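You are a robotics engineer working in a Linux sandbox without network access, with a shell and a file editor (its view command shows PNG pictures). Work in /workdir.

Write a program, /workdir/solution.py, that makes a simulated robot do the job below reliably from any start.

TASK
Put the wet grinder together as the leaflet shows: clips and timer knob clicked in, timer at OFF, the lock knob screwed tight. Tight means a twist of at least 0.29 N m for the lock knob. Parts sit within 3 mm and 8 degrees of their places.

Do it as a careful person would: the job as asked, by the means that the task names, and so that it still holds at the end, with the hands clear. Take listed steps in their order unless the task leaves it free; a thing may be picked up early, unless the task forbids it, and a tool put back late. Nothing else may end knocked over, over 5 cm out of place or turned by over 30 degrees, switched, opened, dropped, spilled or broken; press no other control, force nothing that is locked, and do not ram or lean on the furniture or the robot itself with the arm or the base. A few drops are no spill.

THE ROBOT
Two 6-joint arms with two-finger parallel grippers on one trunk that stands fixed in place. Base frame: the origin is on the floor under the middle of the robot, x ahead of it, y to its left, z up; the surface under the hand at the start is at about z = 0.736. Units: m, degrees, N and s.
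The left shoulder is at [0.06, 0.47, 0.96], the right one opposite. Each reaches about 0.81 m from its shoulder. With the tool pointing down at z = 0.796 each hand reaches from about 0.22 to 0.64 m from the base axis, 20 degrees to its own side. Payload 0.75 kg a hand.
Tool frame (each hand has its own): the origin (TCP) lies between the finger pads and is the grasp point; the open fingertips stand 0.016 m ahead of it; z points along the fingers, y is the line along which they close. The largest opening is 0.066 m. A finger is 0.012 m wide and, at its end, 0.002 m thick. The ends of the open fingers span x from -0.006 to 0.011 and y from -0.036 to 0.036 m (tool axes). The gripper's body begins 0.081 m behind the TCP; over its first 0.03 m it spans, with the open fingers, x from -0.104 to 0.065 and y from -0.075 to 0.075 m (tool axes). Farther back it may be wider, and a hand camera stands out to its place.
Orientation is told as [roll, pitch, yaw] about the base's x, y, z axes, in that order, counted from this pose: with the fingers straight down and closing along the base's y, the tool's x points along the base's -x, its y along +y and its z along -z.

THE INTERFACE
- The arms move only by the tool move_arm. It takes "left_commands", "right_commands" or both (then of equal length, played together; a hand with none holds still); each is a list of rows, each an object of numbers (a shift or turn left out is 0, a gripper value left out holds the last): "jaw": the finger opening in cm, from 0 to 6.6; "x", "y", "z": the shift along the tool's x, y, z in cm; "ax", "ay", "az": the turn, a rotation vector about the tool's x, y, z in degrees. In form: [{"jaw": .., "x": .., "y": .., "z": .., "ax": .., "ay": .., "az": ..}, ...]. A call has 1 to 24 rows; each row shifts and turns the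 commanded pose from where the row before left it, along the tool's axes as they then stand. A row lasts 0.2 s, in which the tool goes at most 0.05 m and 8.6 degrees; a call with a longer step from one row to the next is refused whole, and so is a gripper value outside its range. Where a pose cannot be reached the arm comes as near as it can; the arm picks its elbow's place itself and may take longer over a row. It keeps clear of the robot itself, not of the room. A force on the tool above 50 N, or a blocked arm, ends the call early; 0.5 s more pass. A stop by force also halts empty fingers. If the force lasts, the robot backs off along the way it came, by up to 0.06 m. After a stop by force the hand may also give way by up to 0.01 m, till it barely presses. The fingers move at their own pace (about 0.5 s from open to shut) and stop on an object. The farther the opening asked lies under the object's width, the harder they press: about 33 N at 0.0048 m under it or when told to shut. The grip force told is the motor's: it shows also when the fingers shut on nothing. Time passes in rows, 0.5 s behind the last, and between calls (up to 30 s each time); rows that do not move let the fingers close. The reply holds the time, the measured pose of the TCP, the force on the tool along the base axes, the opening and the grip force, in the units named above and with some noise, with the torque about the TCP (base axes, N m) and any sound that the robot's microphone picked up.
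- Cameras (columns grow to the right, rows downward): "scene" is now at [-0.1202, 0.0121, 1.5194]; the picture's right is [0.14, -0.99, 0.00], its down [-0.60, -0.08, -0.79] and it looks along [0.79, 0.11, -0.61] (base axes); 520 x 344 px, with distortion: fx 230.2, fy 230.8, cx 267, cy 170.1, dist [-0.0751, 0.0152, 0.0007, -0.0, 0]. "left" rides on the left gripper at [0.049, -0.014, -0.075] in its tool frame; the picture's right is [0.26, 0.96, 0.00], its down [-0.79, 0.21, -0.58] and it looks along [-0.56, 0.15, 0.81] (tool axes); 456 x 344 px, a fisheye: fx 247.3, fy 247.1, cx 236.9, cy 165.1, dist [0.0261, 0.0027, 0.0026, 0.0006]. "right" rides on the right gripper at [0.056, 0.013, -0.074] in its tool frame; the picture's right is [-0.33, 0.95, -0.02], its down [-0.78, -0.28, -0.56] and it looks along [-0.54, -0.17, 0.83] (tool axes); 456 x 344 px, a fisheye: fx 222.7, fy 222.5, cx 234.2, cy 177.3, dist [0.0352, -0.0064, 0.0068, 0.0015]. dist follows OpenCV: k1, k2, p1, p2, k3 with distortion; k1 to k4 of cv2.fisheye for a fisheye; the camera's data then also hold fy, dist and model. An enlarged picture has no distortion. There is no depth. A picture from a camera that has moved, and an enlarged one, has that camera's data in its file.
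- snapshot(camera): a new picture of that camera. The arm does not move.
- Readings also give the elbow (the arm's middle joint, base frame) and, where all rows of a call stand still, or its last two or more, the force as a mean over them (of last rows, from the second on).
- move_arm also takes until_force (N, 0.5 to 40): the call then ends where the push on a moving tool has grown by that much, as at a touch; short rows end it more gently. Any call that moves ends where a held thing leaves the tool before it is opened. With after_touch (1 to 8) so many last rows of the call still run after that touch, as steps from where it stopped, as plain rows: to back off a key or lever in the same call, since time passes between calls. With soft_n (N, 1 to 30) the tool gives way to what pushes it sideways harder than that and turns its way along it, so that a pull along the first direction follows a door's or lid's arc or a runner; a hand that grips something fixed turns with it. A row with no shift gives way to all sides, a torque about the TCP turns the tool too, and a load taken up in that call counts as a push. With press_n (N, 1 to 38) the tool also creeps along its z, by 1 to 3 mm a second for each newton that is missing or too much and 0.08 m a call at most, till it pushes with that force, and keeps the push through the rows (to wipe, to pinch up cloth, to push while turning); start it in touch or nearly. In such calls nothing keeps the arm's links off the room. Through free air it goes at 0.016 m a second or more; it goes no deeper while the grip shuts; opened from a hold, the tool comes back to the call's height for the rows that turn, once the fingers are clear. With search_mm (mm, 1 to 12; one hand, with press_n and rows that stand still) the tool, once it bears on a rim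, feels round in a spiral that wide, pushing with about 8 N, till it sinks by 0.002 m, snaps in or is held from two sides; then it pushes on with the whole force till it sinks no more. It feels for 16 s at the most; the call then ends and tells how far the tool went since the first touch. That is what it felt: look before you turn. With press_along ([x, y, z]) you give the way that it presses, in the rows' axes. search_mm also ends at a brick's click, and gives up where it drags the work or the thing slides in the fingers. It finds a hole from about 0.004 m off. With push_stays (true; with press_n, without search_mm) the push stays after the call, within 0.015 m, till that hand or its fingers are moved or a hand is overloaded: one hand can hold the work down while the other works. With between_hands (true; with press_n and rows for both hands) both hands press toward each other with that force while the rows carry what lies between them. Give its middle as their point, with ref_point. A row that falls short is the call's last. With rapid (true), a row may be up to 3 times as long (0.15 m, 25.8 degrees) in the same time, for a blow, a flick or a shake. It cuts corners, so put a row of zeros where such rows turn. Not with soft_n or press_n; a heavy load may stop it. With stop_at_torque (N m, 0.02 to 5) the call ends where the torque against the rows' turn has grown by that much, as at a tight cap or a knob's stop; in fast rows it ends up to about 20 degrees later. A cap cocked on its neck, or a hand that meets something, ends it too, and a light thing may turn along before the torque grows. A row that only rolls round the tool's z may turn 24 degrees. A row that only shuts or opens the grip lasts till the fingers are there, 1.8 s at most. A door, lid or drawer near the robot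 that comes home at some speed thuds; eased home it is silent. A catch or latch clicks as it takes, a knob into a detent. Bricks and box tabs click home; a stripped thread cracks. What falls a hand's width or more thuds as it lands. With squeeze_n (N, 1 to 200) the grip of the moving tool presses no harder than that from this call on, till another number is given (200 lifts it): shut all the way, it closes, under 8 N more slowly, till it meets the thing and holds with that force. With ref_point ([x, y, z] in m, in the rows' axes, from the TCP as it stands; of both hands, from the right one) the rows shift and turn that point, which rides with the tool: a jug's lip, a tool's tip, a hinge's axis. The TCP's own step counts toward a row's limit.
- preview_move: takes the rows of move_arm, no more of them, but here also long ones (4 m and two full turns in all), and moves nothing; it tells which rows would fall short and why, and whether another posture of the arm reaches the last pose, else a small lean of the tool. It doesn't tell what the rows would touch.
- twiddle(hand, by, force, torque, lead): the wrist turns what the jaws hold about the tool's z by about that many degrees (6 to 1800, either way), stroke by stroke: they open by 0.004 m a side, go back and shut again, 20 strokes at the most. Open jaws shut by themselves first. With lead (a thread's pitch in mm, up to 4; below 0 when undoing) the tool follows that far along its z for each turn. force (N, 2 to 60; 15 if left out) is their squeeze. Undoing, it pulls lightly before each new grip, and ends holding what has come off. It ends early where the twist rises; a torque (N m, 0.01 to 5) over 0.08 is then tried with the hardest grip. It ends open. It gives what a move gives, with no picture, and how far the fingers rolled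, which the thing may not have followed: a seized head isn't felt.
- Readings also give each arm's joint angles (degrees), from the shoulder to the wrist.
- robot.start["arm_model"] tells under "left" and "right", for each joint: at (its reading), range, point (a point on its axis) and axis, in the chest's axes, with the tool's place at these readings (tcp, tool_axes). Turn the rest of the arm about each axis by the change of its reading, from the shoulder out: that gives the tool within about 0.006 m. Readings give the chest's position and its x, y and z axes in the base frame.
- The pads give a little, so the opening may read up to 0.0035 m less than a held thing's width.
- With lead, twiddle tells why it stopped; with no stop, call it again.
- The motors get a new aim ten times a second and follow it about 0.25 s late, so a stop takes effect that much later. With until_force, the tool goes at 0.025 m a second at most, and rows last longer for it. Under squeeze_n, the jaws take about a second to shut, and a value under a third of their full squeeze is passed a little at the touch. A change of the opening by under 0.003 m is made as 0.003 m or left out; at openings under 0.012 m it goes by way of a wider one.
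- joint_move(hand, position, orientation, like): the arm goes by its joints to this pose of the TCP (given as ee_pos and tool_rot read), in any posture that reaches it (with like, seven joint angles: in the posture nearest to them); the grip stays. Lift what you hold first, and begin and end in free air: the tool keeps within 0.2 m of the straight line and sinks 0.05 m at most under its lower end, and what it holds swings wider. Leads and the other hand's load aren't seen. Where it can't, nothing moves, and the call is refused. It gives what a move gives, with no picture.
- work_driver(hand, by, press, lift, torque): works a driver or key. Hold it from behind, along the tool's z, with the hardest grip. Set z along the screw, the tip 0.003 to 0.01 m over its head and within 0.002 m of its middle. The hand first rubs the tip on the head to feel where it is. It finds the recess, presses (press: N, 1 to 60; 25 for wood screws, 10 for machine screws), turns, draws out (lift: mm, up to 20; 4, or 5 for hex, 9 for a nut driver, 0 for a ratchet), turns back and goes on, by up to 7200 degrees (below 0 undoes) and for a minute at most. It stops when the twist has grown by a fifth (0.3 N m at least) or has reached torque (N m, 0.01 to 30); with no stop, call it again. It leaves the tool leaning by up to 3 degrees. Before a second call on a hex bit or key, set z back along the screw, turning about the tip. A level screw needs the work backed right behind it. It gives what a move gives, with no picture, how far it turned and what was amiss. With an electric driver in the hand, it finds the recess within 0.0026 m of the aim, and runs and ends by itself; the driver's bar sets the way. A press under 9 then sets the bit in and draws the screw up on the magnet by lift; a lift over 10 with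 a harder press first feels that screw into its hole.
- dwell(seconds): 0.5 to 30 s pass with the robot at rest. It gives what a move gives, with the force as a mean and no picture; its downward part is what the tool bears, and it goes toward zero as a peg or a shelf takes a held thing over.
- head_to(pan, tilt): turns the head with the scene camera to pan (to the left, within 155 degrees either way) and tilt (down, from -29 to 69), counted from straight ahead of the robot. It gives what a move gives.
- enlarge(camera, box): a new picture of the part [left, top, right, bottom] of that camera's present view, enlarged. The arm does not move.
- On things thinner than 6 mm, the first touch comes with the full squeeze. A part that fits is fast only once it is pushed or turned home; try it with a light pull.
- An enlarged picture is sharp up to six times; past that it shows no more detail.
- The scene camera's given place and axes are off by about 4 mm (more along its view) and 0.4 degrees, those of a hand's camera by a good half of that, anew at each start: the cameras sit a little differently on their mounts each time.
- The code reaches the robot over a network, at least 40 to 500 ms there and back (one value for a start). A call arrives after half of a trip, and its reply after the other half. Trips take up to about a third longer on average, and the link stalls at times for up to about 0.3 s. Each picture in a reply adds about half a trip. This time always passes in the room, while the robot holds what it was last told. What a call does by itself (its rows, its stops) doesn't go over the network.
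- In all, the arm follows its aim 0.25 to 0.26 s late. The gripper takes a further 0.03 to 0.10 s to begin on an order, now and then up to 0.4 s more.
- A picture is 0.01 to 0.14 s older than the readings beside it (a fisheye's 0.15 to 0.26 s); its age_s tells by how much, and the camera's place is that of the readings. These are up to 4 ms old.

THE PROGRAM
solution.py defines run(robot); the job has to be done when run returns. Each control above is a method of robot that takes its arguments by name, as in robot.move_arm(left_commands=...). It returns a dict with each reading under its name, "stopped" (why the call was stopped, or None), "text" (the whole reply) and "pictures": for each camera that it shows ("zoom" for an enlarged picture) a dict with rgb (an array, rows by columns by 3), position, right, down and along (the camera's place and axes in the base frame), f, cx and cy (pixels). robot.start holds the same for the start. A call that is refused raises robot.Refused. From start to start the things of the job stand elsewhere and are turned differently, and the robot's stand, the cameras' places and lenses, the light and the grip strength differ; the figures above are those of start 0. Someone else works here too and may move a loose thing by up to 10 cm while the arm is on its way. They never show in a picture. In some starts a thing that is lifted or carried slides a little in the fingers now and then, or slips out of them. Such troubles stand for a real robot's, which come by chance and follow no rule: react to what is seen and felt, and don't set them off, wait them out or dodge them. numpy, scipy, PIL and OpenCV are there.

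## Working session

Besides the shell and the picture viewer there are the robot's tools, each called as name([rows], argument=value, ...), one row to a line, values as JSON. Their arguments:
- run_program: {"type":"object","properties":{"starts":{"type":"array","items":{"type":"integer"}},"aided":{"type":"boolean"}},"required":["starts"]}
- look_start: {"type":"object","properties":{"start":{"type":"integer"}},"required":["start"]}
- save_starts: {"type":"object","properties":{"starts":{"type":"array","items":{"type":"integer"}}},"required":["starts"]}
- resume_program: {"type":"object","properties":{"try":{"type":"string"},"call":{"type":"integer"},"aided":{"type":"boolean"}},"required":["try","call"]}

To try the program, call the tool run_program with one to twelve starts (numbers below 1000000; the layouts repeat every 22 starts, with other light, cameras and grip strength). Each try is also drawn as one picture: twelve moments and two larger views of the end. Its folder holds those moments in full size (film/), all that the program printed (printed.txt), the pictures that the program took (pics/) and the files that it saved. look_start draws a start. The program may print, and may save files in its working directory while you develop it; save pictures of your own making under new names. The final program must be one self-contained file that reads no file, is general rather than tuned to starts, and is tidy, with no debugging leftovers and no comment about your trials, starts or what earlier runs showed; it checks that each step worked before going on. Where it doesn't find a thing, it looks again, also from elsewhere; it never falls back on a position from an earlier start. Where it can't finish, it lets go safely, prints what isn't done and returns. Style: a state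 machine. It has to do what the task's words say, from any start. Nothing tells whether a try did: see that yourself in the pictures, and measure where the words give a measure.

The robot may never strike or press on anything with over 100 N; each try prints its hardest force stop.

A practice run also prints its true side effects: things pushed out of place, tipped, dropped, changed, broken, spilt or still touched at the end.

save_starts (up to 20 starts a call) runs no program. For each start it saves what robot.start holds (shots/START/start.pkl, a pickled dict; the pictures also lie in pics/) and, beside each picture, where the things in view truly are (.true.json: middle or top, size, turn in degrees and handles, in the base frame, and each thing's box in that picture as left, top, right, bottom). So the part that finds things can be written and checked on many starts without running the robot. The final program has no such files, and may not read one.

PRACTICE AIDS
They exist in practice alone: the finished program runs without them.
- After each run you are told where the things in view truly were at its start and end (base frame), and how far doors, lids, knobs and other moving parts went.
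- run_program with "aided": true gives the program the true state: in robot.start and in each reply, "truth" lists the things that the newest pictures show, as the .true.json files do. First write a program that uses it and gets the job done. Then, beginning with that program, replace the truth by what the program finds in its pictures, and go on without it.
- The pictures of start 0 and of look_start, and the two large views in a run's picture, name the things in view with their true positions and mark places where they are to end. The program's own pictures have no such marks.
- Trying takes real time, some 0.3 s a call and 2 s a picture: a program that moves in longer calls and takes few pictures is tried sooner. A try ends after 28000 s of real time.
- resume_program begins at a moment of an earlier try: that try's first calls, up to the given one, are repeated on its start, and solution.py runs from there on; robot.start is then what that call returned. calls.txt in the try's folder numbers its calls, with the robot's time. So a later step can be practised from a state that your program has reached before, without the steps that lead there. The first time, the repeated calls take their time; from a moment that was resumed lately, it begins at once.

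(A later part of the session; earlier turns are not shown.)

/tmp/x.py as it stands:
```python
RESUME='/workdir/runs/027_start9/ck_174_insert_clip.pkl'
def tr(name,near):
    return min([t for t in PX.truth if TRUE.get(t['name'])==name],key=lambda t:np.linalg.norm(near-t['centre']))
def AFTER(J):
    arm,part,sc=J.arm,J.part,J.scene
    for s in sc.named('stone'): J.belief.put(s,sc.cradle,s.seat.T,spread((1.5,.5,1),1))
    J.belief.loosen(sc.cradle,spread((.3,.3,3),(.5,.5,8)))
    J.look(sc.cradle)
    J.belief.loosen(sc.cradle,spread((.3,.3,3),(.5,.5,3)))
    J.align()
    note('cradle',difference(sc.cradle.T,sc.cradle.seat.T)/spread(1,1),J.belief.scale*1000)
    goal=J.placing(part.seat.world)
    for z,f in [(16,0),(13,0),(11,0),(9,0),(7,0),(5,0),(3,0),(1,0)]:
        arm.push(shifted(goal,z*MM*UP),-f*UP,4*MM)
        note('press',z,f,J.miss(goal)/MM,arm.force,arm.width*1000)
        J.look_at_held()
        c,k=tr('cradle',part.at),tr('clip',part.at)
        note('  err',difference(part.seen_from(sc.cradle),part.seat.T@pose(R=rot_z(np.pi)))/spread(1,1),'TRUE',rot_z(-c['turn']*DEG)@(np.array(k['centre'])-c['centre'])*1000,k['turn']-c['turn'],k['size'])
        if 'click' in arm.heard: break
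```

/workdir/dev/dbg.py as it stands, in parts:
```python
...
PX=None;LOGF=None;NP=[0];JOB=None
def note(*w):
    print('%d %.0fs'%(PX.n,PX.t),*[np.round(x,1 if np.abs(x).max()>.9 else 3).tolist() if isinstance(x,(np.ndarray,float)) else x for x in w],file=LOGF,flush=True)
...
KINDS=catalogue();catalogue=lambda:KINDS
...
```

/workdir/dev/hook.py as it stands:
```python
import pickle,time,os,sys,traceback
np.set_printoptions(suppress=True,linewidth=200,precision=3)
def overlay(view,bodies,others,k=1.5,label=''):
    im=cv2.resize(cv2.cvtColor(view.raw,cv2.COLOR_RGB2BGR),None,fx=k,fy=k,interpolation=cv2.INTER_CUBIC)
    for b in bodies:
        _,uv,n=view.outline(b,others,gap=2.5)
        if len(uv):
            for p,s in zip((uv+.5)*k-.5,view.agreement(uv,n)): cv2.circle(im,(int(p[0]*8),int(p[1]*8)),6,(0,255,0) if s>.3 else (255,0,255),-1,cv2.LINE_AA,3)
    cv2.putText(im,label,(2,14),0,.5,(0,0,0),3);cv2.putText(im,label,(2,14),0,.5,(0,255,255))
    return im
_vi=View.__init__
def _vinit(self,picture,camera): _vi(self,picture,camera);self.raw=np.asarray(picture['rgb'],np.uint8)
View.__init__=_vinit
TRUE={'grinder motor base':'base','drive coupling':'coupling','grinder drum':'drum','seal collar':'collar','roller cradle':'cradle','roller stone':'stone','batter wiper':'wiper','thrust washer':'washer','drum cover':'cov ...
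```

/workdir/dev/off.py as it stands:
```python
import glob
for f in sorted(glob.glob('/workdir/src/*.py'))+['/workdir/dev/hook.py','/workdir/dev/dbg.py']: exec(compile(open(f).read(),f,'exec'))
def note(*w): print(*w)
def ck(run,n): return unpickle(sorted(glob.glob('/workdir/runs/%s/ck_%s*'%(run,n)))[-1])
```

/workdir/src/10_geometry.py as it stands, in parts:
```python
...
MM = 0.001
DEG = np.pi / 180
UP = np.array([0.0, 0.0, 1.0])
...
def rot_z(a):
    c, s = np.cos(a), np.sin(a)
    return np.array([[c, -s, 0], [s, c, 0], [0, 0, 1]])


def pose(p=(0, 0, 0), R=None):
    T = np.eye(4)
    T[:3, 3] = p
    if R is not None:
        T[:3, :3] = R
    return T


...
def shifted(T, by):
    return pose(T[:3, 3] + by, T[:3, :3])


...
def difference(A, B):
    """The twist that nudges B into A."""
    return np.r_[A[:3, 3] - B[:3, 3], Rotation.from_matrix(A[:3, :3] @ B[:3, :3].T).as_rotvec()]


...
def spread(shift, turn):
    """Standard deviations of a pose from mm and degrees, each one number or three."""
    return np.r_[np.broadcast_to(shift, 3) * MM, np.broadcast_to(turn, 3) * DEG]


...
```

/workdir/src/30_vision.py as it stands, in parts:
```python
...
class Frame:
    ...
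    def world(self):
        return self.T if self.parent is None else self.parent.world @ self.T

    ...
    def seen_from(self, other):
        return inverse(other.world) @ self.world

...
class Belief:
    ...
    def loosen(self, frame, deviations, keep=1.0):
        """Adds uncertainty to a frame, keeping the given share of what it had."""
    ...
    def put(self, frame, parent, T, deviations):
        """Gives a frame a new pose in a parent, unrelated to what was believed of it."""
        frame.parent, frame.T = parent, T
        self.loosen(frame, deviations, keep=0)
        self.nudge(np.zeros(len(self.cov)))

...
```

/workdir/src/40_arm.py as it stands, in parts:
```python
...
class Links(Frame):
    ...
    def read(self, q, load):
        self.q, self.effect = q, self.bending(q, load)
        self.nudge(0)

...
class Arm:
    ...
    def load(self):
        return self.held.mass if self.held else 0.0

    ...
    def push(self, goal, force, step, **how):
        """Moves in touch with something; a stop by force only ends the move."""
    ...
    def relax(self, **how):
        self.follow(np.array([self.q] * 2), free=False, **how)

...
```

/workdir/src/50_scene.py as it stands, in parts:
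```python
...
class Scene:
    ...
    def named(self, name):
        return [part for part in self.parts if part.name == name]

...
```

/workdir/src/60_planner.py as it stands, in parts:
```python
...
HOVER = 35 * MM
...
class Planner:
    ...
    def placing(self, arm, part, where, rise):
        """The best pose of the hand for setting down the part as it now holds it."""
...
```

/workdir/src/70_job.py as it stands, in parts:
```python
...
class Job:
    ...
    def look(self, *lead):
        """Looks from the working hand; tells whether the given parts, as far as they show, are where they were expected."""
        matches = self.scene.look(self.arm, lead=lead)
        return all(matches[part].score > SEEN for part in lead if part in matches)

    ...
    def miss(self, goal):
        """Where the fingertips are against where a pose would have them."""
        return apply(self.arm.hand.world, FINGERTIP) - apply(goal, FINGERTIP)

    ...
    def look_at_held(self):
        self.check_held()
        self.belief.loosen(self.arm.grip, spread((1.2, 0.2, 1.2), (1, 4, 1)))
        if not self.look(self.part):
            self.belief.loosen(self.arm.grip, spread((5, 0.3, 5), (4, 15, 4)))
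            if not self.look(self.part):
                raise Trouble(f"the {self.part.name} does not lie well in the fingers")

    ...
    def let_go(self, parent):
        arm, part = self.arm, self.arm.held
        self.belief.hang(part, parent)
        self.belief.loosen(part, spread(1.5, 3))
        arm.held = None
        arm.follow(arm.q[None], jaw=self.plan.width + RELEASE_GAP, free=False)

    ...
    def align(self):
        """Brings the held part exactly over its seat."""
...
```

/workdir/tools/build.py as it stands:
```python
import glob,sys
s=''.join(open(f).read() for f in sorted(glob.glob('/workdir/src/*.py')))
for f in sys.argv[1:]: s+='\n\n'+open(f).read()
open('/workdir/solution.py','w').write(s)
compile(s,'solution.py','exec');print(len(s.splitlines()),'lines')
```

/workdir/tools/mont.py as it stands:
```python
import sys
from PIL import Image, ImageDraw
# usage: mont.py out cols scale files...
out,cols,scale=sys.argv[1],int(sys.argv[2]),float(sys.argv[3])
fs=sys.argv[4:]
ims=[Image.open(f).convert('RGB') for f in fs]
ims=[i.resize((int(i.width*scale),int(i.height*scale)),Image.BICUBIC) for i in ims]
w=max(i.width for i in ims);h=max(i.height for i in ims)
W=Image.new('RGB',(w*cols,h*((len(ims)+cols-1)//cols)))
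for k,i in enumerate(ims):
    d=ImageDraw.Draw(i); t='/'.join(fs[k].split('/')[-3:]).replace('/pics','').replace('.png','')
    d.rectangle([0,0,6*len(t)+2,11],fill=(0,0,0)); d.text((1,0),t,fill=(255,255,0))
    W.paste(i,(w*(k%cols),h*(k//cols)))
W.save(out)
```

```bash
cd /workdir && sed -i "s/\['turn'\]/['yaw']/g; s/k\['size'\])/k['tilt'],c['tilt'])/" /tmp/x.py && python tools/build.py dev/hook.py dev/dbg.py /tmp/x.py && cat > dev/sizes.py <<'E'
exec(open('dev/off.py').read())
import json,collections
S={}
for d in sorted(glob.glob('shots/*')):
    for f in glob.glob(d+'/pics/*.true.json'):
        t=json.load(open(f));t=t if isinstance(t,list) else t.get('things',t)
        for x in t:
            if x['name'] in TRUE: S.setdefault(TRUE[x['name']],{})[d]=np.array(x['size'])*1000
ds=sorted(S['base']);sc={d:S['base'][d].sum()/728 for d in ds}
for it in range(30):
    M={n:np.mean([v/sc[d] for d,v in S[n].items()],0) for n in S}
    for d in ds:
        a=np.concatenate([M[n] for n in S if d in S[n]]);b=np.concatenate([S[n][d] for n in S if d in S[n]]);sc[d]=a@b/(a@a)
print({d[6:]:round(v,4) for d,v in sc.items()})
for k in KINDS:
    n=k.name;lo=np.max([(v-.5)/sc[d] for d,v in S[n].items()],0);hi=np.min([(v+.5)/sc[d] for d,v in S[n].items()],0)
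    print(n.ljust(10),len(S[n]),' '.join('%.1f-%.1f'%x for x in zip(lo,hi)),'model',(k.shape.half*2000).round(1))
E
python dev/sizes.py
```

```text
2014 lines
{'0': np.float64(1.0103), '1': np.float64(1.0138), '10': np.float64(1.0271), '11': np.float64(1.0001), '2': np.float64(0.9699), '3': np.float64(0.9862), '4': np.float64(1.019), '5': np.float64(0.9711), '6': np.float64(0.9906), '7': np.float64(0.9688), '8': np.float64(1.0118), '9': np.float64(1.0286)}
base       12 239.7-239.8 272.4-272.5 215.7-215.7 model [272.4 240.  216. ]
coupling   12 51.8-51.9 49.2-49.5 11.5-11.6 model [51.2 51.2 11.4]
drum       12 188.9-189.0 188.9-189.0 88.2-88.3 model [191.4 191.4  88. ]
collar     12 22.9-23.1 21.9-21.9 9.5-9.6 model [23.  23.   9.2]
cradle     12 151.4-151.5 111.3-111.4 63.1-63.3 model [152.  111.6  63. ]
stone      12 60.4-60.4 55.5-55.7 55.5-55.7 model [60.  55.8 55.8]
clip       12 9.5-9.6 24.8-25.0 22.9-23.1 model [ 8.8 24.4 22.7]
wiper      12 20.1-20.1 50.2-50.5 42.1-42.3 model [50.1 20.  42.1]
sleeve     6 20.9-21.1 20.0-20.1 19.1-19.3 model [21.  21.  19.5]
washer     12 32.6-32.6 30.9-31.1 8.6-8.8 model [32.4 32.4  8.5]
lock knob  12 40.1-40.3 40.1-40.3 27.8-27.9 model [39.2 39.2 28. ]
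cover      12 191.5-191.8 191.5-191.8 24.8-25.0 model [192.4 192.4  25. ]
timer knob 12 34.5-34.6 32.8-32.9 23.9-24.0 model [33.6 33.6 24.4]
```

resume_program(try="027_start9", call=174, aided=true)

```text
start 9: the program ran to its end; ended at 327 s after 21 calls; force stops 0; side effects: wg clip0 is still touched; picture: runs/029_start9/film.png
truly, at the start (base frame, m): grinder motor base middle [0.464, -0.025, 0.851], turned -105.0 degrees; drive coupling middle [0.319, -0.24, 0.756], turned 156.0 degrees; grinder drum middle [0.374, 0.299, 0.795], turned -61.0 degrees; seal collar middle [0.306, -0.312, 0.755], turned 138.0 degrees; roller cradle middle [0.594, -0.287, 0.783], turned 132.0 degrees; roller stone middle [0.469, -0.258, 0.778], turned 94.0 degrees; batter wiper middle [0.614, -0.399, 0.772], turned 120.0 degrees; roller stone middle [0.475, -0.333, 0.779], turned 80.0 degrees; batter wiper middle [0.425, -0.375, 0.772], turned 2.0 degrees; thrust washer middle [0.301, -0.396, 0.755], turned -64.0 degrees; drum cover middle [0.64, 0.259, 0.763], turned -22.0 degrees; axle clip middle [0.368, -0.277, 0.762], turned 25.0 degrees; axle clip middle [0.404, -0.306, 0.762], turned 40.0 degrees; lock knob middle [0.331, -0.439, 0.765], turned 145.0 degrees; timer knob middle [0.365, -0.399, 0.763], turned -122.0 degrees; parts board middle [0.474, -0.347, 0.747], turned -86.0 degrees
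truly, at the end (base frame, m): grinder motor base middle [0.38, -0.016, 0.851], turned -106.0 degrees; grinder drum middle [0.401, -0.022, 0.881], turned -56.0 degrees; seal collar middle [0.401, -0.022, 0.89], turned 95.0 degrees; roller cradle middle [0.402, -0.022, 0.89], turned -112.0 degrees; roller stone middle [0.385, -0.063, 0.878], turned 68.0 degrees; batter wiper middle [0.614, -0.399, 0.772], turned 120.0 degrees; roller stone middle [0.419, 0.021, 0.878], turned 68.0 degrees; batter wiper middle [0.426, -0.375, 0.772], turned 2.0 degrees; pressure sleeve middle [0.509, 0.346, 0.76], turned -59.0 degrees; thrust washer middle [0.301, -0.396, 0.755], turned -64.0 degrees; drum cover middle [0.64, 0.259, 0.763], turned -22.0 degrees; axle clip middle [0.374, -0.091, 0.896], turned 67.0 degrees; axle clip middle [0.405, -0.306, 0.762], turned 40.0 degrees; lock knob middle [0.331, -0.439, 0.765], turned 145.0 degrees; timer knob middle [0.365, -0.399, 0.763], turned -122.0 degrees; parts board middle [0.475, -0.347, 0.747], turned -86.0 degrees
left: ['clip']
```

```bash
cd /workdir && cat runs/029_start9/log.txt | grep -v look | cut -c1-220
```

```text
176 312s align [-7.4, 2.5, -0.5, -0.7, -0.1, -7.3] [1.7, 0.3, -3.0, -0.0, -2.1, 0.0]
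178 314s align [-1.2, 0.4, -0.3, -0.4, -0.2, -0.4] [1.8, 0.4, -3.2, -0.4, -2.2, -0.1]
179 316s cradle [1.0, -0.2, 5.8, -0.2, -0.7, 173.5] 1023.7
180 317s press 16 0 [-0.7, 0.9, 15.5] [2.2, 3.4, 5.2] 24.5
181 317s   err [-0.7, -1.6, 16.3, -0.3, -0.1, -0.3] TRUE [73.9, -1.4, 20.0] 179.0 2 0
182 318s press 13 0 [-1.3, -0.8, 9.7] [2.7, 4.5, 4.6] 24.5
183 318s   err [0.9, -1.3, 11.2, -1.0, -1.0, 0.2] TRUE [75.8, -0.7, 13.0] 179.0 2 0
184 320s press 11 0 [-0.6, -0.3, 8.7] [4.7, 7.3, -0.1] 24.5
185 320s   err [0.1, -0.7, 9.7, -1.6, -0.6, 0.2] TRUE [74.5, -0.1, 12.0] 179.0 2 0
186 321s press 9 0 [-0.2, 0.3, 8.4] [7.7, 10.1, 2.4] 24.5
187 321s   err [-0.4, -0.8, 9.4, -2.0, -1.1, 0.1] TRUE [74.5, -0.1, 12.0] 179.0 2 0
188 323s press 7 0 [-0.7, -0.3, 2.7] [14.3, 18.9, 3.7] 24.5
189 323s   err [1.2, -1.4, 4.3, -2.3, -2.1, 0.3] TRUE [75.4, 0.3, 6.0] 179.0 2 1
190 324s press 5 0 [-1.2, -0.6, 4.8] [-14.2, -17.8, -2.9] 24.5
191 324s   err [1.4, -1.4, 5.8, -2.3, -2.1, 0.1] TRUE [75.4, 0.3, 9.0] 179.0 2 0
192 326s press 3 0 [0.1, 0.4, 4.2] [0.3, 0.8, 3.7] 24.5
193 326s   err [0.5, -0.8, 5.4, -2.2, -3.6, -0.3] TRUE [74.5, -0.1, 9.0] 179.0 2 0
194 327s press 1 0 [-0.6, -0.2, 1.9] [-9.5, -12.4, 1.0] 24.5
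195 327s   err [0.5, -1.0, 3.2, -2.3, -2.0, -0.2] TRUE [74.5, -0.1, 6.0] 179.0 2 2
```

```bash
cd /workdir && grep -h "seated\|insert " runs/02[5-7]*/log.txt | grep -v == | cut -c1-120; python - <<'E'
import pickle
L=pickle.load(open('/workdir/runs/029_start9/calls.pkl','rb'))
for t in L[0][3]['truth']: print(t['name'],t['foot_top_z'],t['tilt'],[k for k in t if k not in('name','centre','size','yaw','tilt','foot_top_z','box')])
E
python tools/mont.py pics/m1.png 2 1.0 runs/027_start9/v060.jpg runs/027_start9/v066.jpg runs/027_start9/v049.jpg runs/027_start9/v126.jpg
```

```text
76 130s insert 124.0 [-0.4, -0.6, 123.8] [5.1, 5.7, 8.0]
77 131s insert 106.0 [1.0, 0.6, 108.9] [4.6, 6.9, 7.3]
78 135s insert -2.0 [0.8, 1.0, 0.6] [3.7, 3.4, 5.5]
81 138s seated coupling True [0.4, 0.0, -1.0, -0.1, -0.1, -0.2]
103 186s insert 112.6 [1.5, -2.1, 115.3] [22.6, -22.8, -4.4]
104 188s insert 94.6 [0.9, -1.2, 104.1] [17.3, -19.6, -5.4]
110 196s insert 112.6 [1.9, -1.8, 105.8] [28.9, -31.4, -2.4]
111 198s insert 94.6 [2.0, -1.4, 91.0] [25.3, -25.8, -7.2]
112 202s insert -2.0 [1.5, -2.6, 5.7] [3.3, -2.0, -3.8]
110 166s insert 127.9 [0.7, 0.1, 128.7] [1.4, 2.5, 6.9]
111 168s insert 109.9 [0.2, 0.1, 112.2] [2.6, 3.7, 6.4]
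112 171s insert -2.0 [0.476, 0.251, -0.467] [2.4, 2.5, 4.8]
115 174s seated coupling True [0.4, 0.6, -1.6, 0.0, -0.1, 0.0]
62 97s insert 107.9 [1.5, 1.0, 107.8] [5.7, 5.7, 6.9]
63 101s insert 0.0 [1.2, 0.9, -1.1] [5.5, 4.5, 6.7]
66 103s seated coupling True [0.8, 0.5, -1.8, -0.1, 0.1, -0.0]
87 162s insert 96.1 [0.1, -0.8, 91.0] [20.2, -27.3, -6.6]
88 167s insert 0.0 [0.9, -1.4, 1.5] [7.6, -10.7, 1.0]
91 170s seated drum True [0.587, -0.472, -0.398, 0.37, 0.74, 0.198]
104 194s insert 49.2 [1.0, 0.4, 52.9] [15.3, 20.0, 5.2]
105 196s insert 0.0 [1.3, 0.3, 0.8] [-3.0, -5.0, 8.3]
108 199s seated collar True [0.6, 0.8, 0.8, 1.4, -2.2, -0.1]
122 226s insert 40.5 [-0.1, 0.2, 35.1] [1.8, 1.8, 5.1]
123 227s insert 0.0 [0.6, 0.7, 4.2] [5.2, 6.3, 18.2]
126 230s seated cradle True [-0.3, 0.3, 5.3, -0.1, 0.1, -0.1]
139 255s insert 0.0 [1.6, 1.0, -1.0] [10.8, 13.3, 11.5]
142 258s seated stone True [-2.2, 0.5, -1.0, -0.0, 0.2, 0.1]
160 290s insert 0.0 [2.8, -1.6, 2.2] [-0.2, -4.9, 6.0]
163 293s seated stone True [1.8, 6.5, -1.4, 0.2, -0.6, -6.6]
grinder motor base [0.74, 0.962] 0 []
grinder drum [0.836, 0.927] 0 []
seal collar [0.885, 0.895] 0 []
roller cradle [0.857, 0.923] 0 []
roller stone [0.844, 0.912] 11 []
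batter wiper [0.75, 0.794] 0 []
roller stone [0.844, 0.912] 11 []
batter wiper [0.75, 0.794] 0 []
pressure sleeve [0.75, 0.769] 0 []
thrust washer [0.75, 0.759] 0 []
drum cover [0.75, 0.775] 0 []
axle clip [0.902, 0.926] 1 []
axle clip [0.75, 0.774] 0 []
lock knob [0.75, 0.779] 0 []
timer knob [0.75, 0.775] 0 []
parts board [0.74, 0.754] 0 []
```

View /workdir/pics/m1.png

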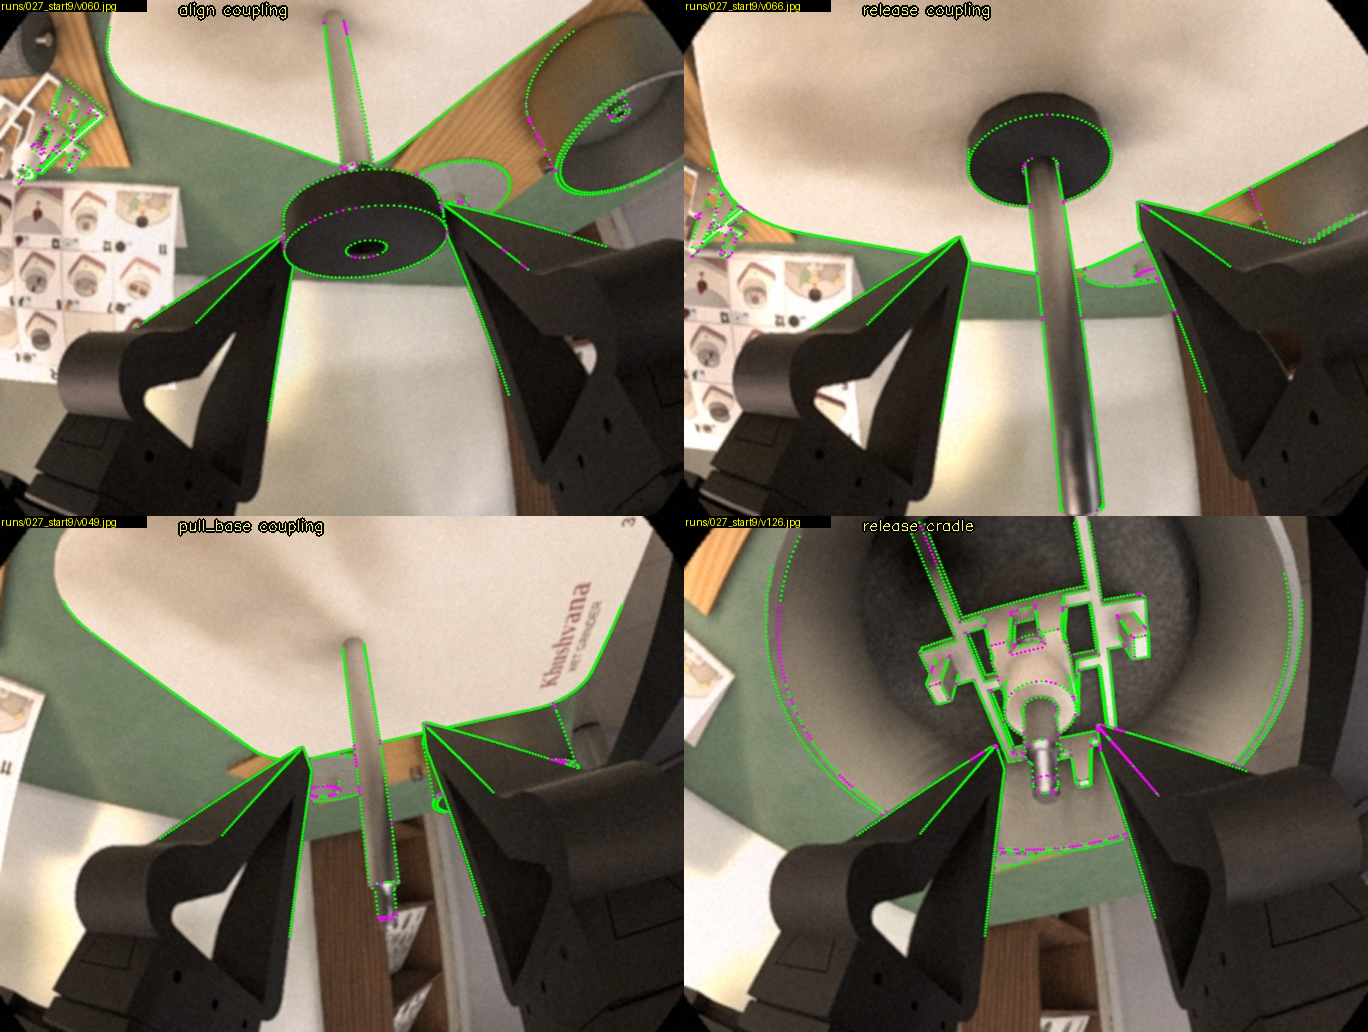

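```bash
cd /workdir && cat > /tmp/x.py <<'E'
RESUME='/workdir/runs/027_start9/ck_174_insert_clip.pkl'
def tr(name,near):
    return min([t for t in PX.truth if TRUE.get(t['name'])==name],key=lambda t:np.linalg.norm(near-t['centre']))
def AFTER(J):
    arm,part,sc=J.arm,J.part,J.scene
    for s in sc.named('stone'): J.belief.put(s,sc.cradle,s.seat.T,spread((1.5,.5,1),1))
    J.belief.loosen(sc.cradle,spread((.3,.3,3),(.5,.5,8)))
    J.look(sc.cradle)
    J.belief.loosen(sc.cradle,spread((.3,.3,3),(.5,.5,3)))
    J.align()
    goal=J.placing(part.seat.world@pose((.7*MM,0,0)))
    def show():
        J.look_at_held() if arm.held else J.look(part)
        c,k=tr('cradle',part.at),tr('clip',part.at)
        note('  err',difference(part.seen_from(sc.cradle),part.seat.T@pose(R=rot_z(np.pi)))/spread(1,1),'TRUE',rot_z(-c['yaw']*DEG)@(np.array(k['centre'])-c['centre'])*1000,k['yaw']-c['yaw'],k['tilt'],c['tilt'],tr('drum',part.at)['tilt'])
    for z,f in [(9,0),(3,0),(2,6),(2,10),(2,15),(2,20),(2,26),(2,33),(2,40)]:
        arm.push(shifted(goal,z*MM*UP) if not f else np.array([arm.q]*2),-f*UP,4*MM)
        note('press',z,f,J.miss(goal)/MM,arm.force,arm.width*1000)
        c='click' in arm.heard
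        show()
        if c: break
    arm.relax()
    note('relaxed',J.miss(goal)/MM,arm.force)
    J.let_go(sc.cradle)
    note('open',J.miss(goal)/MM,arm.force)
    arm.push(shifted(arm.hand.world, HOVER * UP),0,10*MM)
    show()
E
python tools/build.py dev/hook.py dev/dbg.py /tmp/x.py
```

```text
2022 lines
```

resume_program(try="027_start9", call=174, aided=true)

```text
start 9: the program ran to its end; ended at 334 s after 28 calls; force stops 1, the hardest at 50 N; side effects: the hand isn't clear of wg drum; picture: runs/030_start9/film.png
truly, at the start (base frame, m): grinder motor base middle [0.464, -0.025, 0.851], turned -105.0 degrees; drive coupling middle [0.319, -0.24, 0.756], turned 156.0 degrees; grinder drum middle [0.374, 0.299, 0.795], turned -61.0 degrees; seal collar middle [0.306, -0.312, 0.755], turned 138.0 degrees; roller cradle middle [0.594, -0.287, 0.783], turned 132.0 degrees; roller stone middle [0.469, -0.258, 0.778], turned 94.0 degrees; batter wiper middle [0.614, -0.399, 0.772], turned 120.0 degrees; roller stone middle [0.475, -0.333, 0.779], turned 80.0 degrees; batter wiper middle [0.425, -0.375, 0.772], turned 2.0 degrees; thrust washer middle [0.301, -0.396, 0.755], turned -64.0 degrees; drum cover middle [0.64, 0.259, 0.763], turned -22.0 degrees; axle clip middle [0.368, -0.277, 0.762], turned 25.0 degrees; axle clip middle [0.404, -0.306, 0.762], turned 40.0 degrees; lock knob middle [0.331, -0.439, 0.765], turned 145.0 degrees; timer knob middle [0.365, -0.399, 0.763], turned -122.0 degrees; parts board middle [0.474, -0.347, 0.747], turned -86.0 degrees
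truly, at the end (base frame, m): grinder motor base middle [0.38, -0.016, 0.851], turned -106.0 degrees; grinder drum middle [0.401, -0.021, 0.881], turned -56.0 degrees; seal collar middle [0.401, -0.022, 0.89], turned 92.0 degrees; roller cradle middle [0.402, -0.022, 0.89], turned -115.0 degrees; roller stone middle [0.383, -0.062, 0.878], turned 64.0 degrees; batter wiper middle [0.614, -0.399, 0.772], turned 120.0 degrees; roller stone middle [0.421, 0.02, 0.878], turned 65.0 degrees; batter wiper middle [0.426, -0.375, 0.772], turned 2.0 degrees; pressure sleeve middle [0.509, 0.346, 0.76], turned -59.0 degrees; thrust washer middle [0.301, -0.396, 0.755], turned -64.0 degrees; drum cover middle [0.64, 0.259, 0.763], turned -22.0 degrees; axle clip middle [0.37, -0.09, 0.898], turned 62.0 degrees; axle clip middle [0.405, -0.306, 0.762], turned 40.0 degrees; lock knob middle [0.331, -0.439, 0.765], turned 145.0 degrees; timer knob middle [0.365, -0.399, 0.763], turned -122.0 degrees; parts board middle [0.475, -0.347, 0.747], turned -86.0 degrees
left: ['clip']
```

```bash
cd /workdir && cat runs/030_start9/log.txt | grep -v look | cut -c1-220
```

```text
176 312s align [-7.4, 2.5, -0.5, -0.6, -0.1, -7.3] [1.6, 0.3, -3.0, -0.0, -2.1, -0.0]
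178 314s align [-1.0, 0.5, 0.3, -0.4, -0.1, -0.5] [1.8, 0.4, -3.2, -0.4, -2.3, -0.2]
180 317s press 9 0 [-0.6, 0.1, 6.5] [3.4, 5.3, 5.2] 24.5
181 317s   err [1.2, -1.1, 7.4, -0.3, -1.9, -0.1] TRUE [74.8, -1.0, 11.0] 179.0 2 0 0
182 319s press 3 0 [-1.1, 0.4, 2.0] [6.1, 9.2, 7.7] 24.5
183 319s   err [-4.7, -0.9, 3.3, -0.6, 11.9, -0.5] TRUE [74.5, -0.1, 6.0] 179.0 1 2 0
184 320s press 2 6 [-1.0, 0.6, 2.2] [2.1, 2.5, 5.6] 24.5
185 320s   err [-5.3, -1.0, 2.8, -0.9, 12.8, -0.6] TRUE [75.4, 0.3, 6.0] 179.0 1 2 0
186 322s press 2 10 [-1.2, 1.1, 1.3] [0.1, -0.8, 5.5] 24.5
187 322s   err [-5.7, -1.2, 1.9, -1.2, 12.7, -0.4] TRUE [75.8, 0.7, 5.0] 180.0 1 3 0
188 323s press 2 15 [-0.9, 0.8, 0.2] [14.0, 17.5, 17.5] 24.5
189 323s   err [-5.8, -1.2, 1.2, -1.4, 12.8, -0.4] TRUE [76.2, -0.3, 4.0] 180.0 1 3 0
190 324s press 2 20 [-1.1, 1.1, 0.1] [8.5, 10.4, 18.6] 24.5
191 324s   err [-6.0, -1.3, 1.3, -1.2, 13.0, -0.3] TRUE [76.2, -0.3, 4.0] 180.0 1 3 0
192 326s press 2 26 [-1.3, 1.2, 0.1] [11.9, 13.9, 23.4] 24.5
193 326s   err [-6.1, -1.5, 1.1, -1.3, 13.0, -0.3] TRUE [76.2, -0.3, 4.0] 180.0 1 3 0
194 327s press 2 33 [-2.0, 0.3, -1.6] [13.3, 16.0, 32.5] 24.5
195 327s   err [-5.5, -1.9, 0.7, -1.6, 13.8, -0.2] TRUE [76.2, -0.3, 4.0] 180.0 3 3 1
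196 329s the right arm was stopped: stopped in row 2 (right hand): the force on the tool 
196 329s press 2 40 [-2.6, 0.5, -1.3] [-6.1, -8.1, -0.3] 24.5
197 329s   err [-4.4, -2.5, 1.4, -1.3, 12.5, 0.3] TRUE [76.5, -1.2, 5.0] 180.0 5 3 0
199 331s relaxed [-2.8, 0.1, -1.6] [-3.4, -6.0, -0.9]
200 333s open [-2.4, 0.1, -1.4] [-0.3, -1.8, -1.5]
202 334s   err [-4.9, -3.2, 4.8, -0.1, 11.3, -5.0] TRUE [75.2, -0.3, 8.0] 177.0 0 0 0
```

```bash
cd /workdir && python - <<'E'
import pickle,glob,re,collections
L=pickle.load(open('/workdir/runs/030_start9/calls.pkl','rb'))
for n,k,kw,r in L:
    if n in(182,): print(r['text']);print(r.keys())
C=collections.Counter()
for f in glob.glob('runs/0*/calls.pkl'):
    for n,k,kw,r in pickle.load(open(f,'rb')):
        for l in r['text'].splitlines(): C[re.sub(r'[-\d.]+','#',l)[:70]]+=1
for k,v in C.items(): print(v,k)
E
python tools/mont.py pics/m1.png 2 1.0 runs/030_start9/v183.jpg runs/030_start9/v202.jpg; ls runs/030_start9/film runs/030_start9/pics | head -40 | tr '\n' ' '
```

```text
time_s: 318.6
left_ee_pos: [0.2458, 0.4452, 1.0779]
left_tool_rot: [1.6, 2.2, -0.1]
left_contact_force: [5.7, 1.0, 7.9]
left_moment: [0.0, 0.34, -0.03]
left_gripper_width: 0.0313
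left_grip_force: 0.0
left_joint angles: [8.9, -30.9, 0.0, 115.2, -1.2, 98.1, 8.6]
left_elbow: [-0.0421, 0.486, 1.2479]
right_ee_pos: [0.3748, -0.0891, 0.914]
right_tool_rot: [1.0, 14.5, 67.1]
right_contact_force: [6.1, 9.2, 7.7]
right_moment: [-0.17, 0.18, -0.03]
right_gripper_width: 0.0245
right_grip_force: 33.0
right_joint angles: [51.6, 42.1, 0.0, 54.7, -2.9, 97.5, -15.4]
right_elbow: [0.212, -0.2779, 1.143]
right joints allow a turn about the tool's z of: [190.0, -160.0]
chest position: [0.0002, 0.0001, 0.9599]
chest axes: [[1.0, 0.0, 0.0], [0.0, 1.0, -0.0001], [0.0, 0.0001, 1.0]]
head pan, tilt: [0.1, 47.0]
dict_keys(['stopped', 'text', 'time_s', 'left_ee_pos', 'left_tool_rot', 'left_contact_force', 'left_moment', 'left_gripper_width', 'left_grip_force', 'left_joint angles', 'left_elbow', 'right_ee_pos', 'right_tool_rot', 'right_contact_force', 'right_moment', 'right_gripper_width', 'right_grip_force', 'right_joint angles', 'right_elbow', "right joints allow a turn about the tool's z of", 'chest position', 'chest axes', 'head pan, tilt', 'truth'])
776 time_s: #
776 left_ee_pos: [#, #, #]
776 left_tool_rot: [#, #, #]
776 left_contact_force: [#, #, #]
776 left_moment: [#, #, #]
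776 left_gripper_width: #
776 left_grip_force: #
776 left_joint angles: [#, #, #, #, #, #, #]
776 left_elbow: [#, #, #]
776 right_ee_pos: [#, #, #]
776 right_tool_rot: [#, #, #]
776 right_contact_force: [#, #, #]
776 right_moment: [#, #, #]
776 right_gripper_width: #
776 right_grip_force: #
776 right_joint angles: [#, #, #, #, #, #, #]
776 right_elbow: [#, #, #]
776 chest position: [#, #, #]
776 chest axes: [[#, #, #], [#, #, #], [#, #, #]]
776 head pan, tilt: [#, #]
290 taken
104 # times; it has an f, cx and cy of its own
188 left joints allow a turn about the tool's z of: [#, #]
519 right joints allow a turn about the tool's z of: [#, #]
56 left_mean force: [#, #, #]
56 right_mean force: [#, #, #]
68 stops so far: #, the hardest at # N
5 stopped in row # (left hand): the force on the tool passed its limit a
3 stopped in row # (right hand): the force on the tool passed its limit 
3 stopped in row # (left hand): the arm was blocked; the commanded pose 
2 stopped in row # (right hand): the held thing left the tool; the comma
1 right hand out of reach, approached as far as the arm can: row # (row 
2 stops so far: #
runs/030_start9/film: 00_312s.png 01_312s.png 02_312s.png 03_329s.png 04_329s.png 05_329s.png 06_329s.png 07_329s.png 08_329s.png 09_334s.png 10_334s.png 11_334s.png  runs/030_start9/pics: 208_right.json 208_right.png 209_right.json 209_right.png 210_right.json 210_right.png 212_right.json 212_right.png 215_right.json 215_right.png 217_right.json 217_right.png 219_right.json 219_right.png 221_right.json 221_right.png 223_right.json 223_right.png 225_right.json 225_right.png 227_right.json 227_right.png 229_right.json 229_right.png 232_right.json 
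```

```bash
cd /workdir && ls runs/00[2-9]*/ runs/010* | head -80 | tr '\n' ' '; echo; ls runs/002_start0/pics | tr '\n' ' '; cat dev/e1.py | head -30
```

```text
runs/002_start0/: pics  runs/003_start0/: calls.txt film film.png pics printed.txt solution.py  runs/004_start0/: calls.txt film film.png log.pkl pics printed.txt solution.py  runs/005_start0/: calls.txt film film.png log.pkl pics printed.txt solution.py  runs/006_start0/: calls.txt film film.png log.pkl pics printed.txt solution.py  runs/007_start0/: calls.txt film film.png log.pkl pics printed.txt solution.py  runs/008_start0/: calls.txt film film.png log.pkl pics printed.txt solution.py  runs/009_start1/: calls.txt film film.png log.pkl pics printed.txt solution.py  runs/010_start11: calls.txt film film.png log.pkl pics printed.txt solution.py  runs/010_start7: calls.txt film film.png log.pkl pics 
000_left.json 000_left.png 000_right.json 000_right.png 000_scene.json 000_scene.png def run(robot):
    L=A(robot,'left');R=A(robot,'right')
    L.go([0.45,0.35,1.05],[0,0,0])
    robot.dwell(seconds=0.5)
    r=snap(robot,'left'); print(r.keys()); print(r['text']); print(r['truth'][:2])
    L.go([0.66,0.40,0.88],[0,0,0]); snap(robot,'left'); snap(robot,'left',[140,40,330,190])
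    L.go([0.50,0.33,0.90],[0,0,0]); snap(robot,'left'); snap(robot,'left',[140,20,330,170])
    L.go([0.45,0.35,1.05],[0,0,0])
    # leaflet
    R.go([0.68,-0.25,1.02],[0,-15,0]); snap(robot,'right')
    for b in [[110,60,240,160],[230,60,360,160],[110,150,240,250],[230,150,360,250]]:
        snap(robot,'right',b)
    for p,o in [([0.67,-0.236,0.86],[0,0,0]),([0.687,-0.25,0.86],[0,0,90]),([0.69,-0.355,0.83],[0,0,0]),([0.53,-0.284,0.83],[0,0,0]),([0.49,-0.353,0.82],[0,0,0]),([0.45,-0.256,0.80],[0,0,0]),([0.42,-0.21,0.79],[0,0,0]),([0.43,-0.307,0.80],[0,0,0]),([0.40,-0.365,0.80],[0,0,0]),([0.37,-0.265,0.79],[0,0,0]),([0.40,-0.17,0.79],[0,0,0])]:
        R.go([R.cp[0],R.cp[1],max(R.cp[2],0.86)],R2rpy(R.cR))
        R.go([p[0],p[1],0.86],o)
        R.go(p,o); snap(robot,'right'); snap(robot,'right',[134,85,334,235])
    R.go([0.40,-0.17,1.0],[0,0,0])
    R.go([0.58,0.03,1.0],[0,0,0]); snap(robot,'right'); snap(robot,'right',[134,85,334,235])
    R.go([0.47,-0.04,1.0],[0,0,0])
    R.go([0.47,-0.04,0.88],[0,0,0]); snap(robot,'right'); snap(robot,'right',[134,85,334,235])
    save()
```

View /workdir/runs/030_start9/film.png

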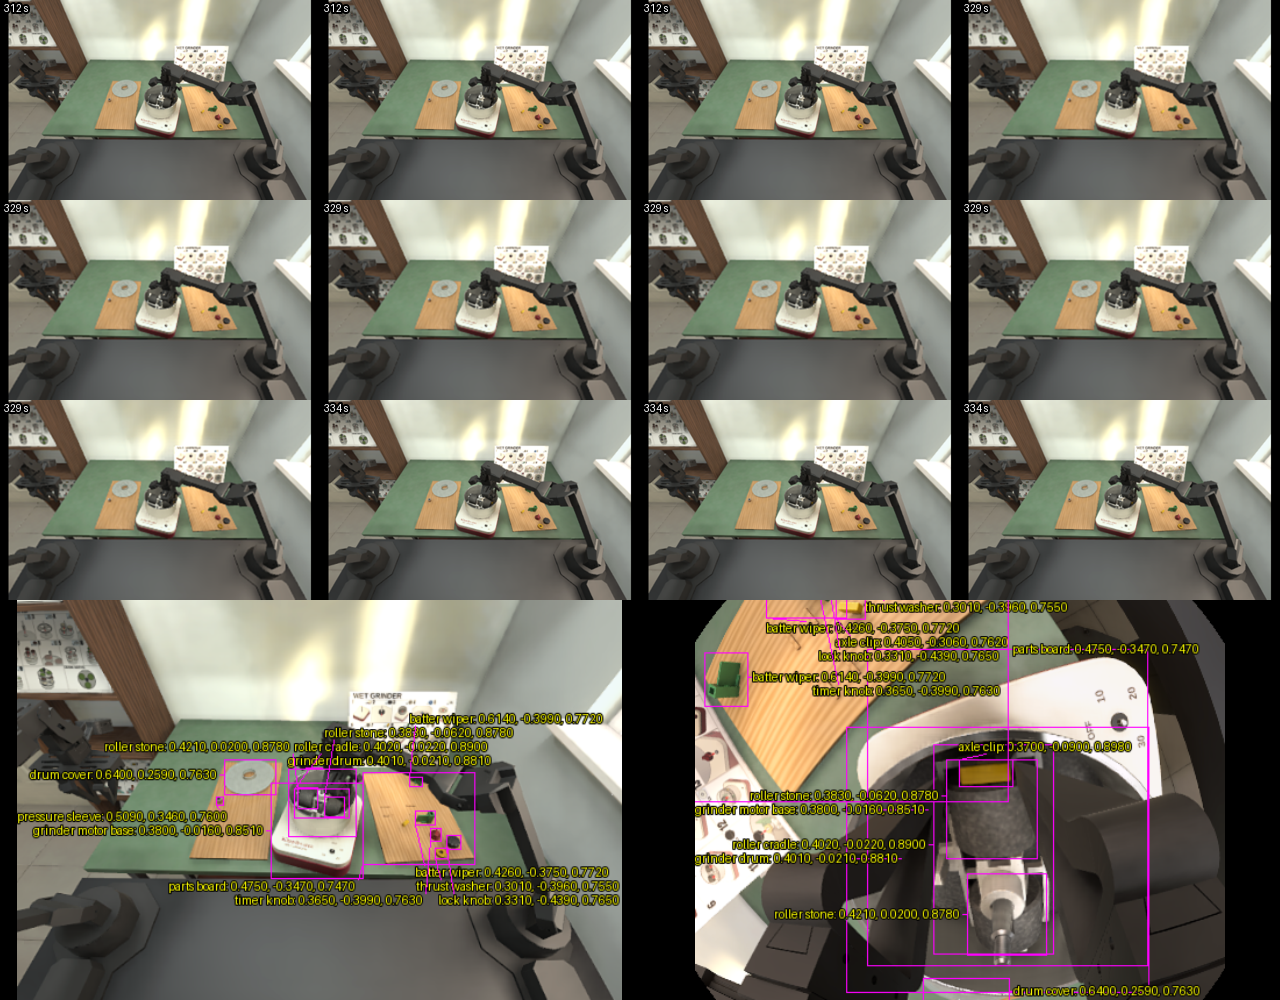

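```bash
cd /workdir && for r in 003 004; do ls runs/${r}_start0/pics/*zoom*.png | head -12 | while read f; do python -c "
import sys;from PIL import Image;print('$f'[5:],Image.open('$f').size,end='; ')"; done; done; grep -n "enlarge" runs/003_start0/solution.py | head
```

```text
003_start0/pics/004_zoom.png (520, 347); 003_start0/pics/005_zoom.png (520, 347); 003_start0/pics/006_zoom.png (520, 347); 003_start0/pics/007_zoom.png (520, 347); 003_start0/pics/008_zoom.png (520, 347); 003_start0/pics/009_zoom.png (520, 347); 003_start0/pics/010_zoom.png (520, 347); 003_start0/pics/011_zoom.png (520, 347); 004_start0/pics/007_zoom.png (456, 456); 004_start0/pics/010_zoom.png (456, 456); 004_start0/pics/015_zoom.png (456, 456); 004_start0/pics/016_zoom.png (456, 456); 004_start0/pics/017_zoom.png (456, 456); 004_start0/pics/018_zoom.png (456, 456); 004_start0/pics/024_zoom.png (456, 456); 004_start0/pics/030_zoom.png (456, 456); 004_start0/pics/036_zoom.png (456, 456); 004_start0/pics/041_zoom.png (456, 456); 004_start0/pics/047_zoom.png (456, 456); 004_start0/pics/053_zoom.png (456, 456); 14:        r=robot.enlarge(camera='scene',box=box)
```

```bash
cd /workdir && python tools/mont.py pics/m1.png 2 1.5 runs/004_start0/pics/01[5-8]_zoom.png
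```

```text
(no output)
```

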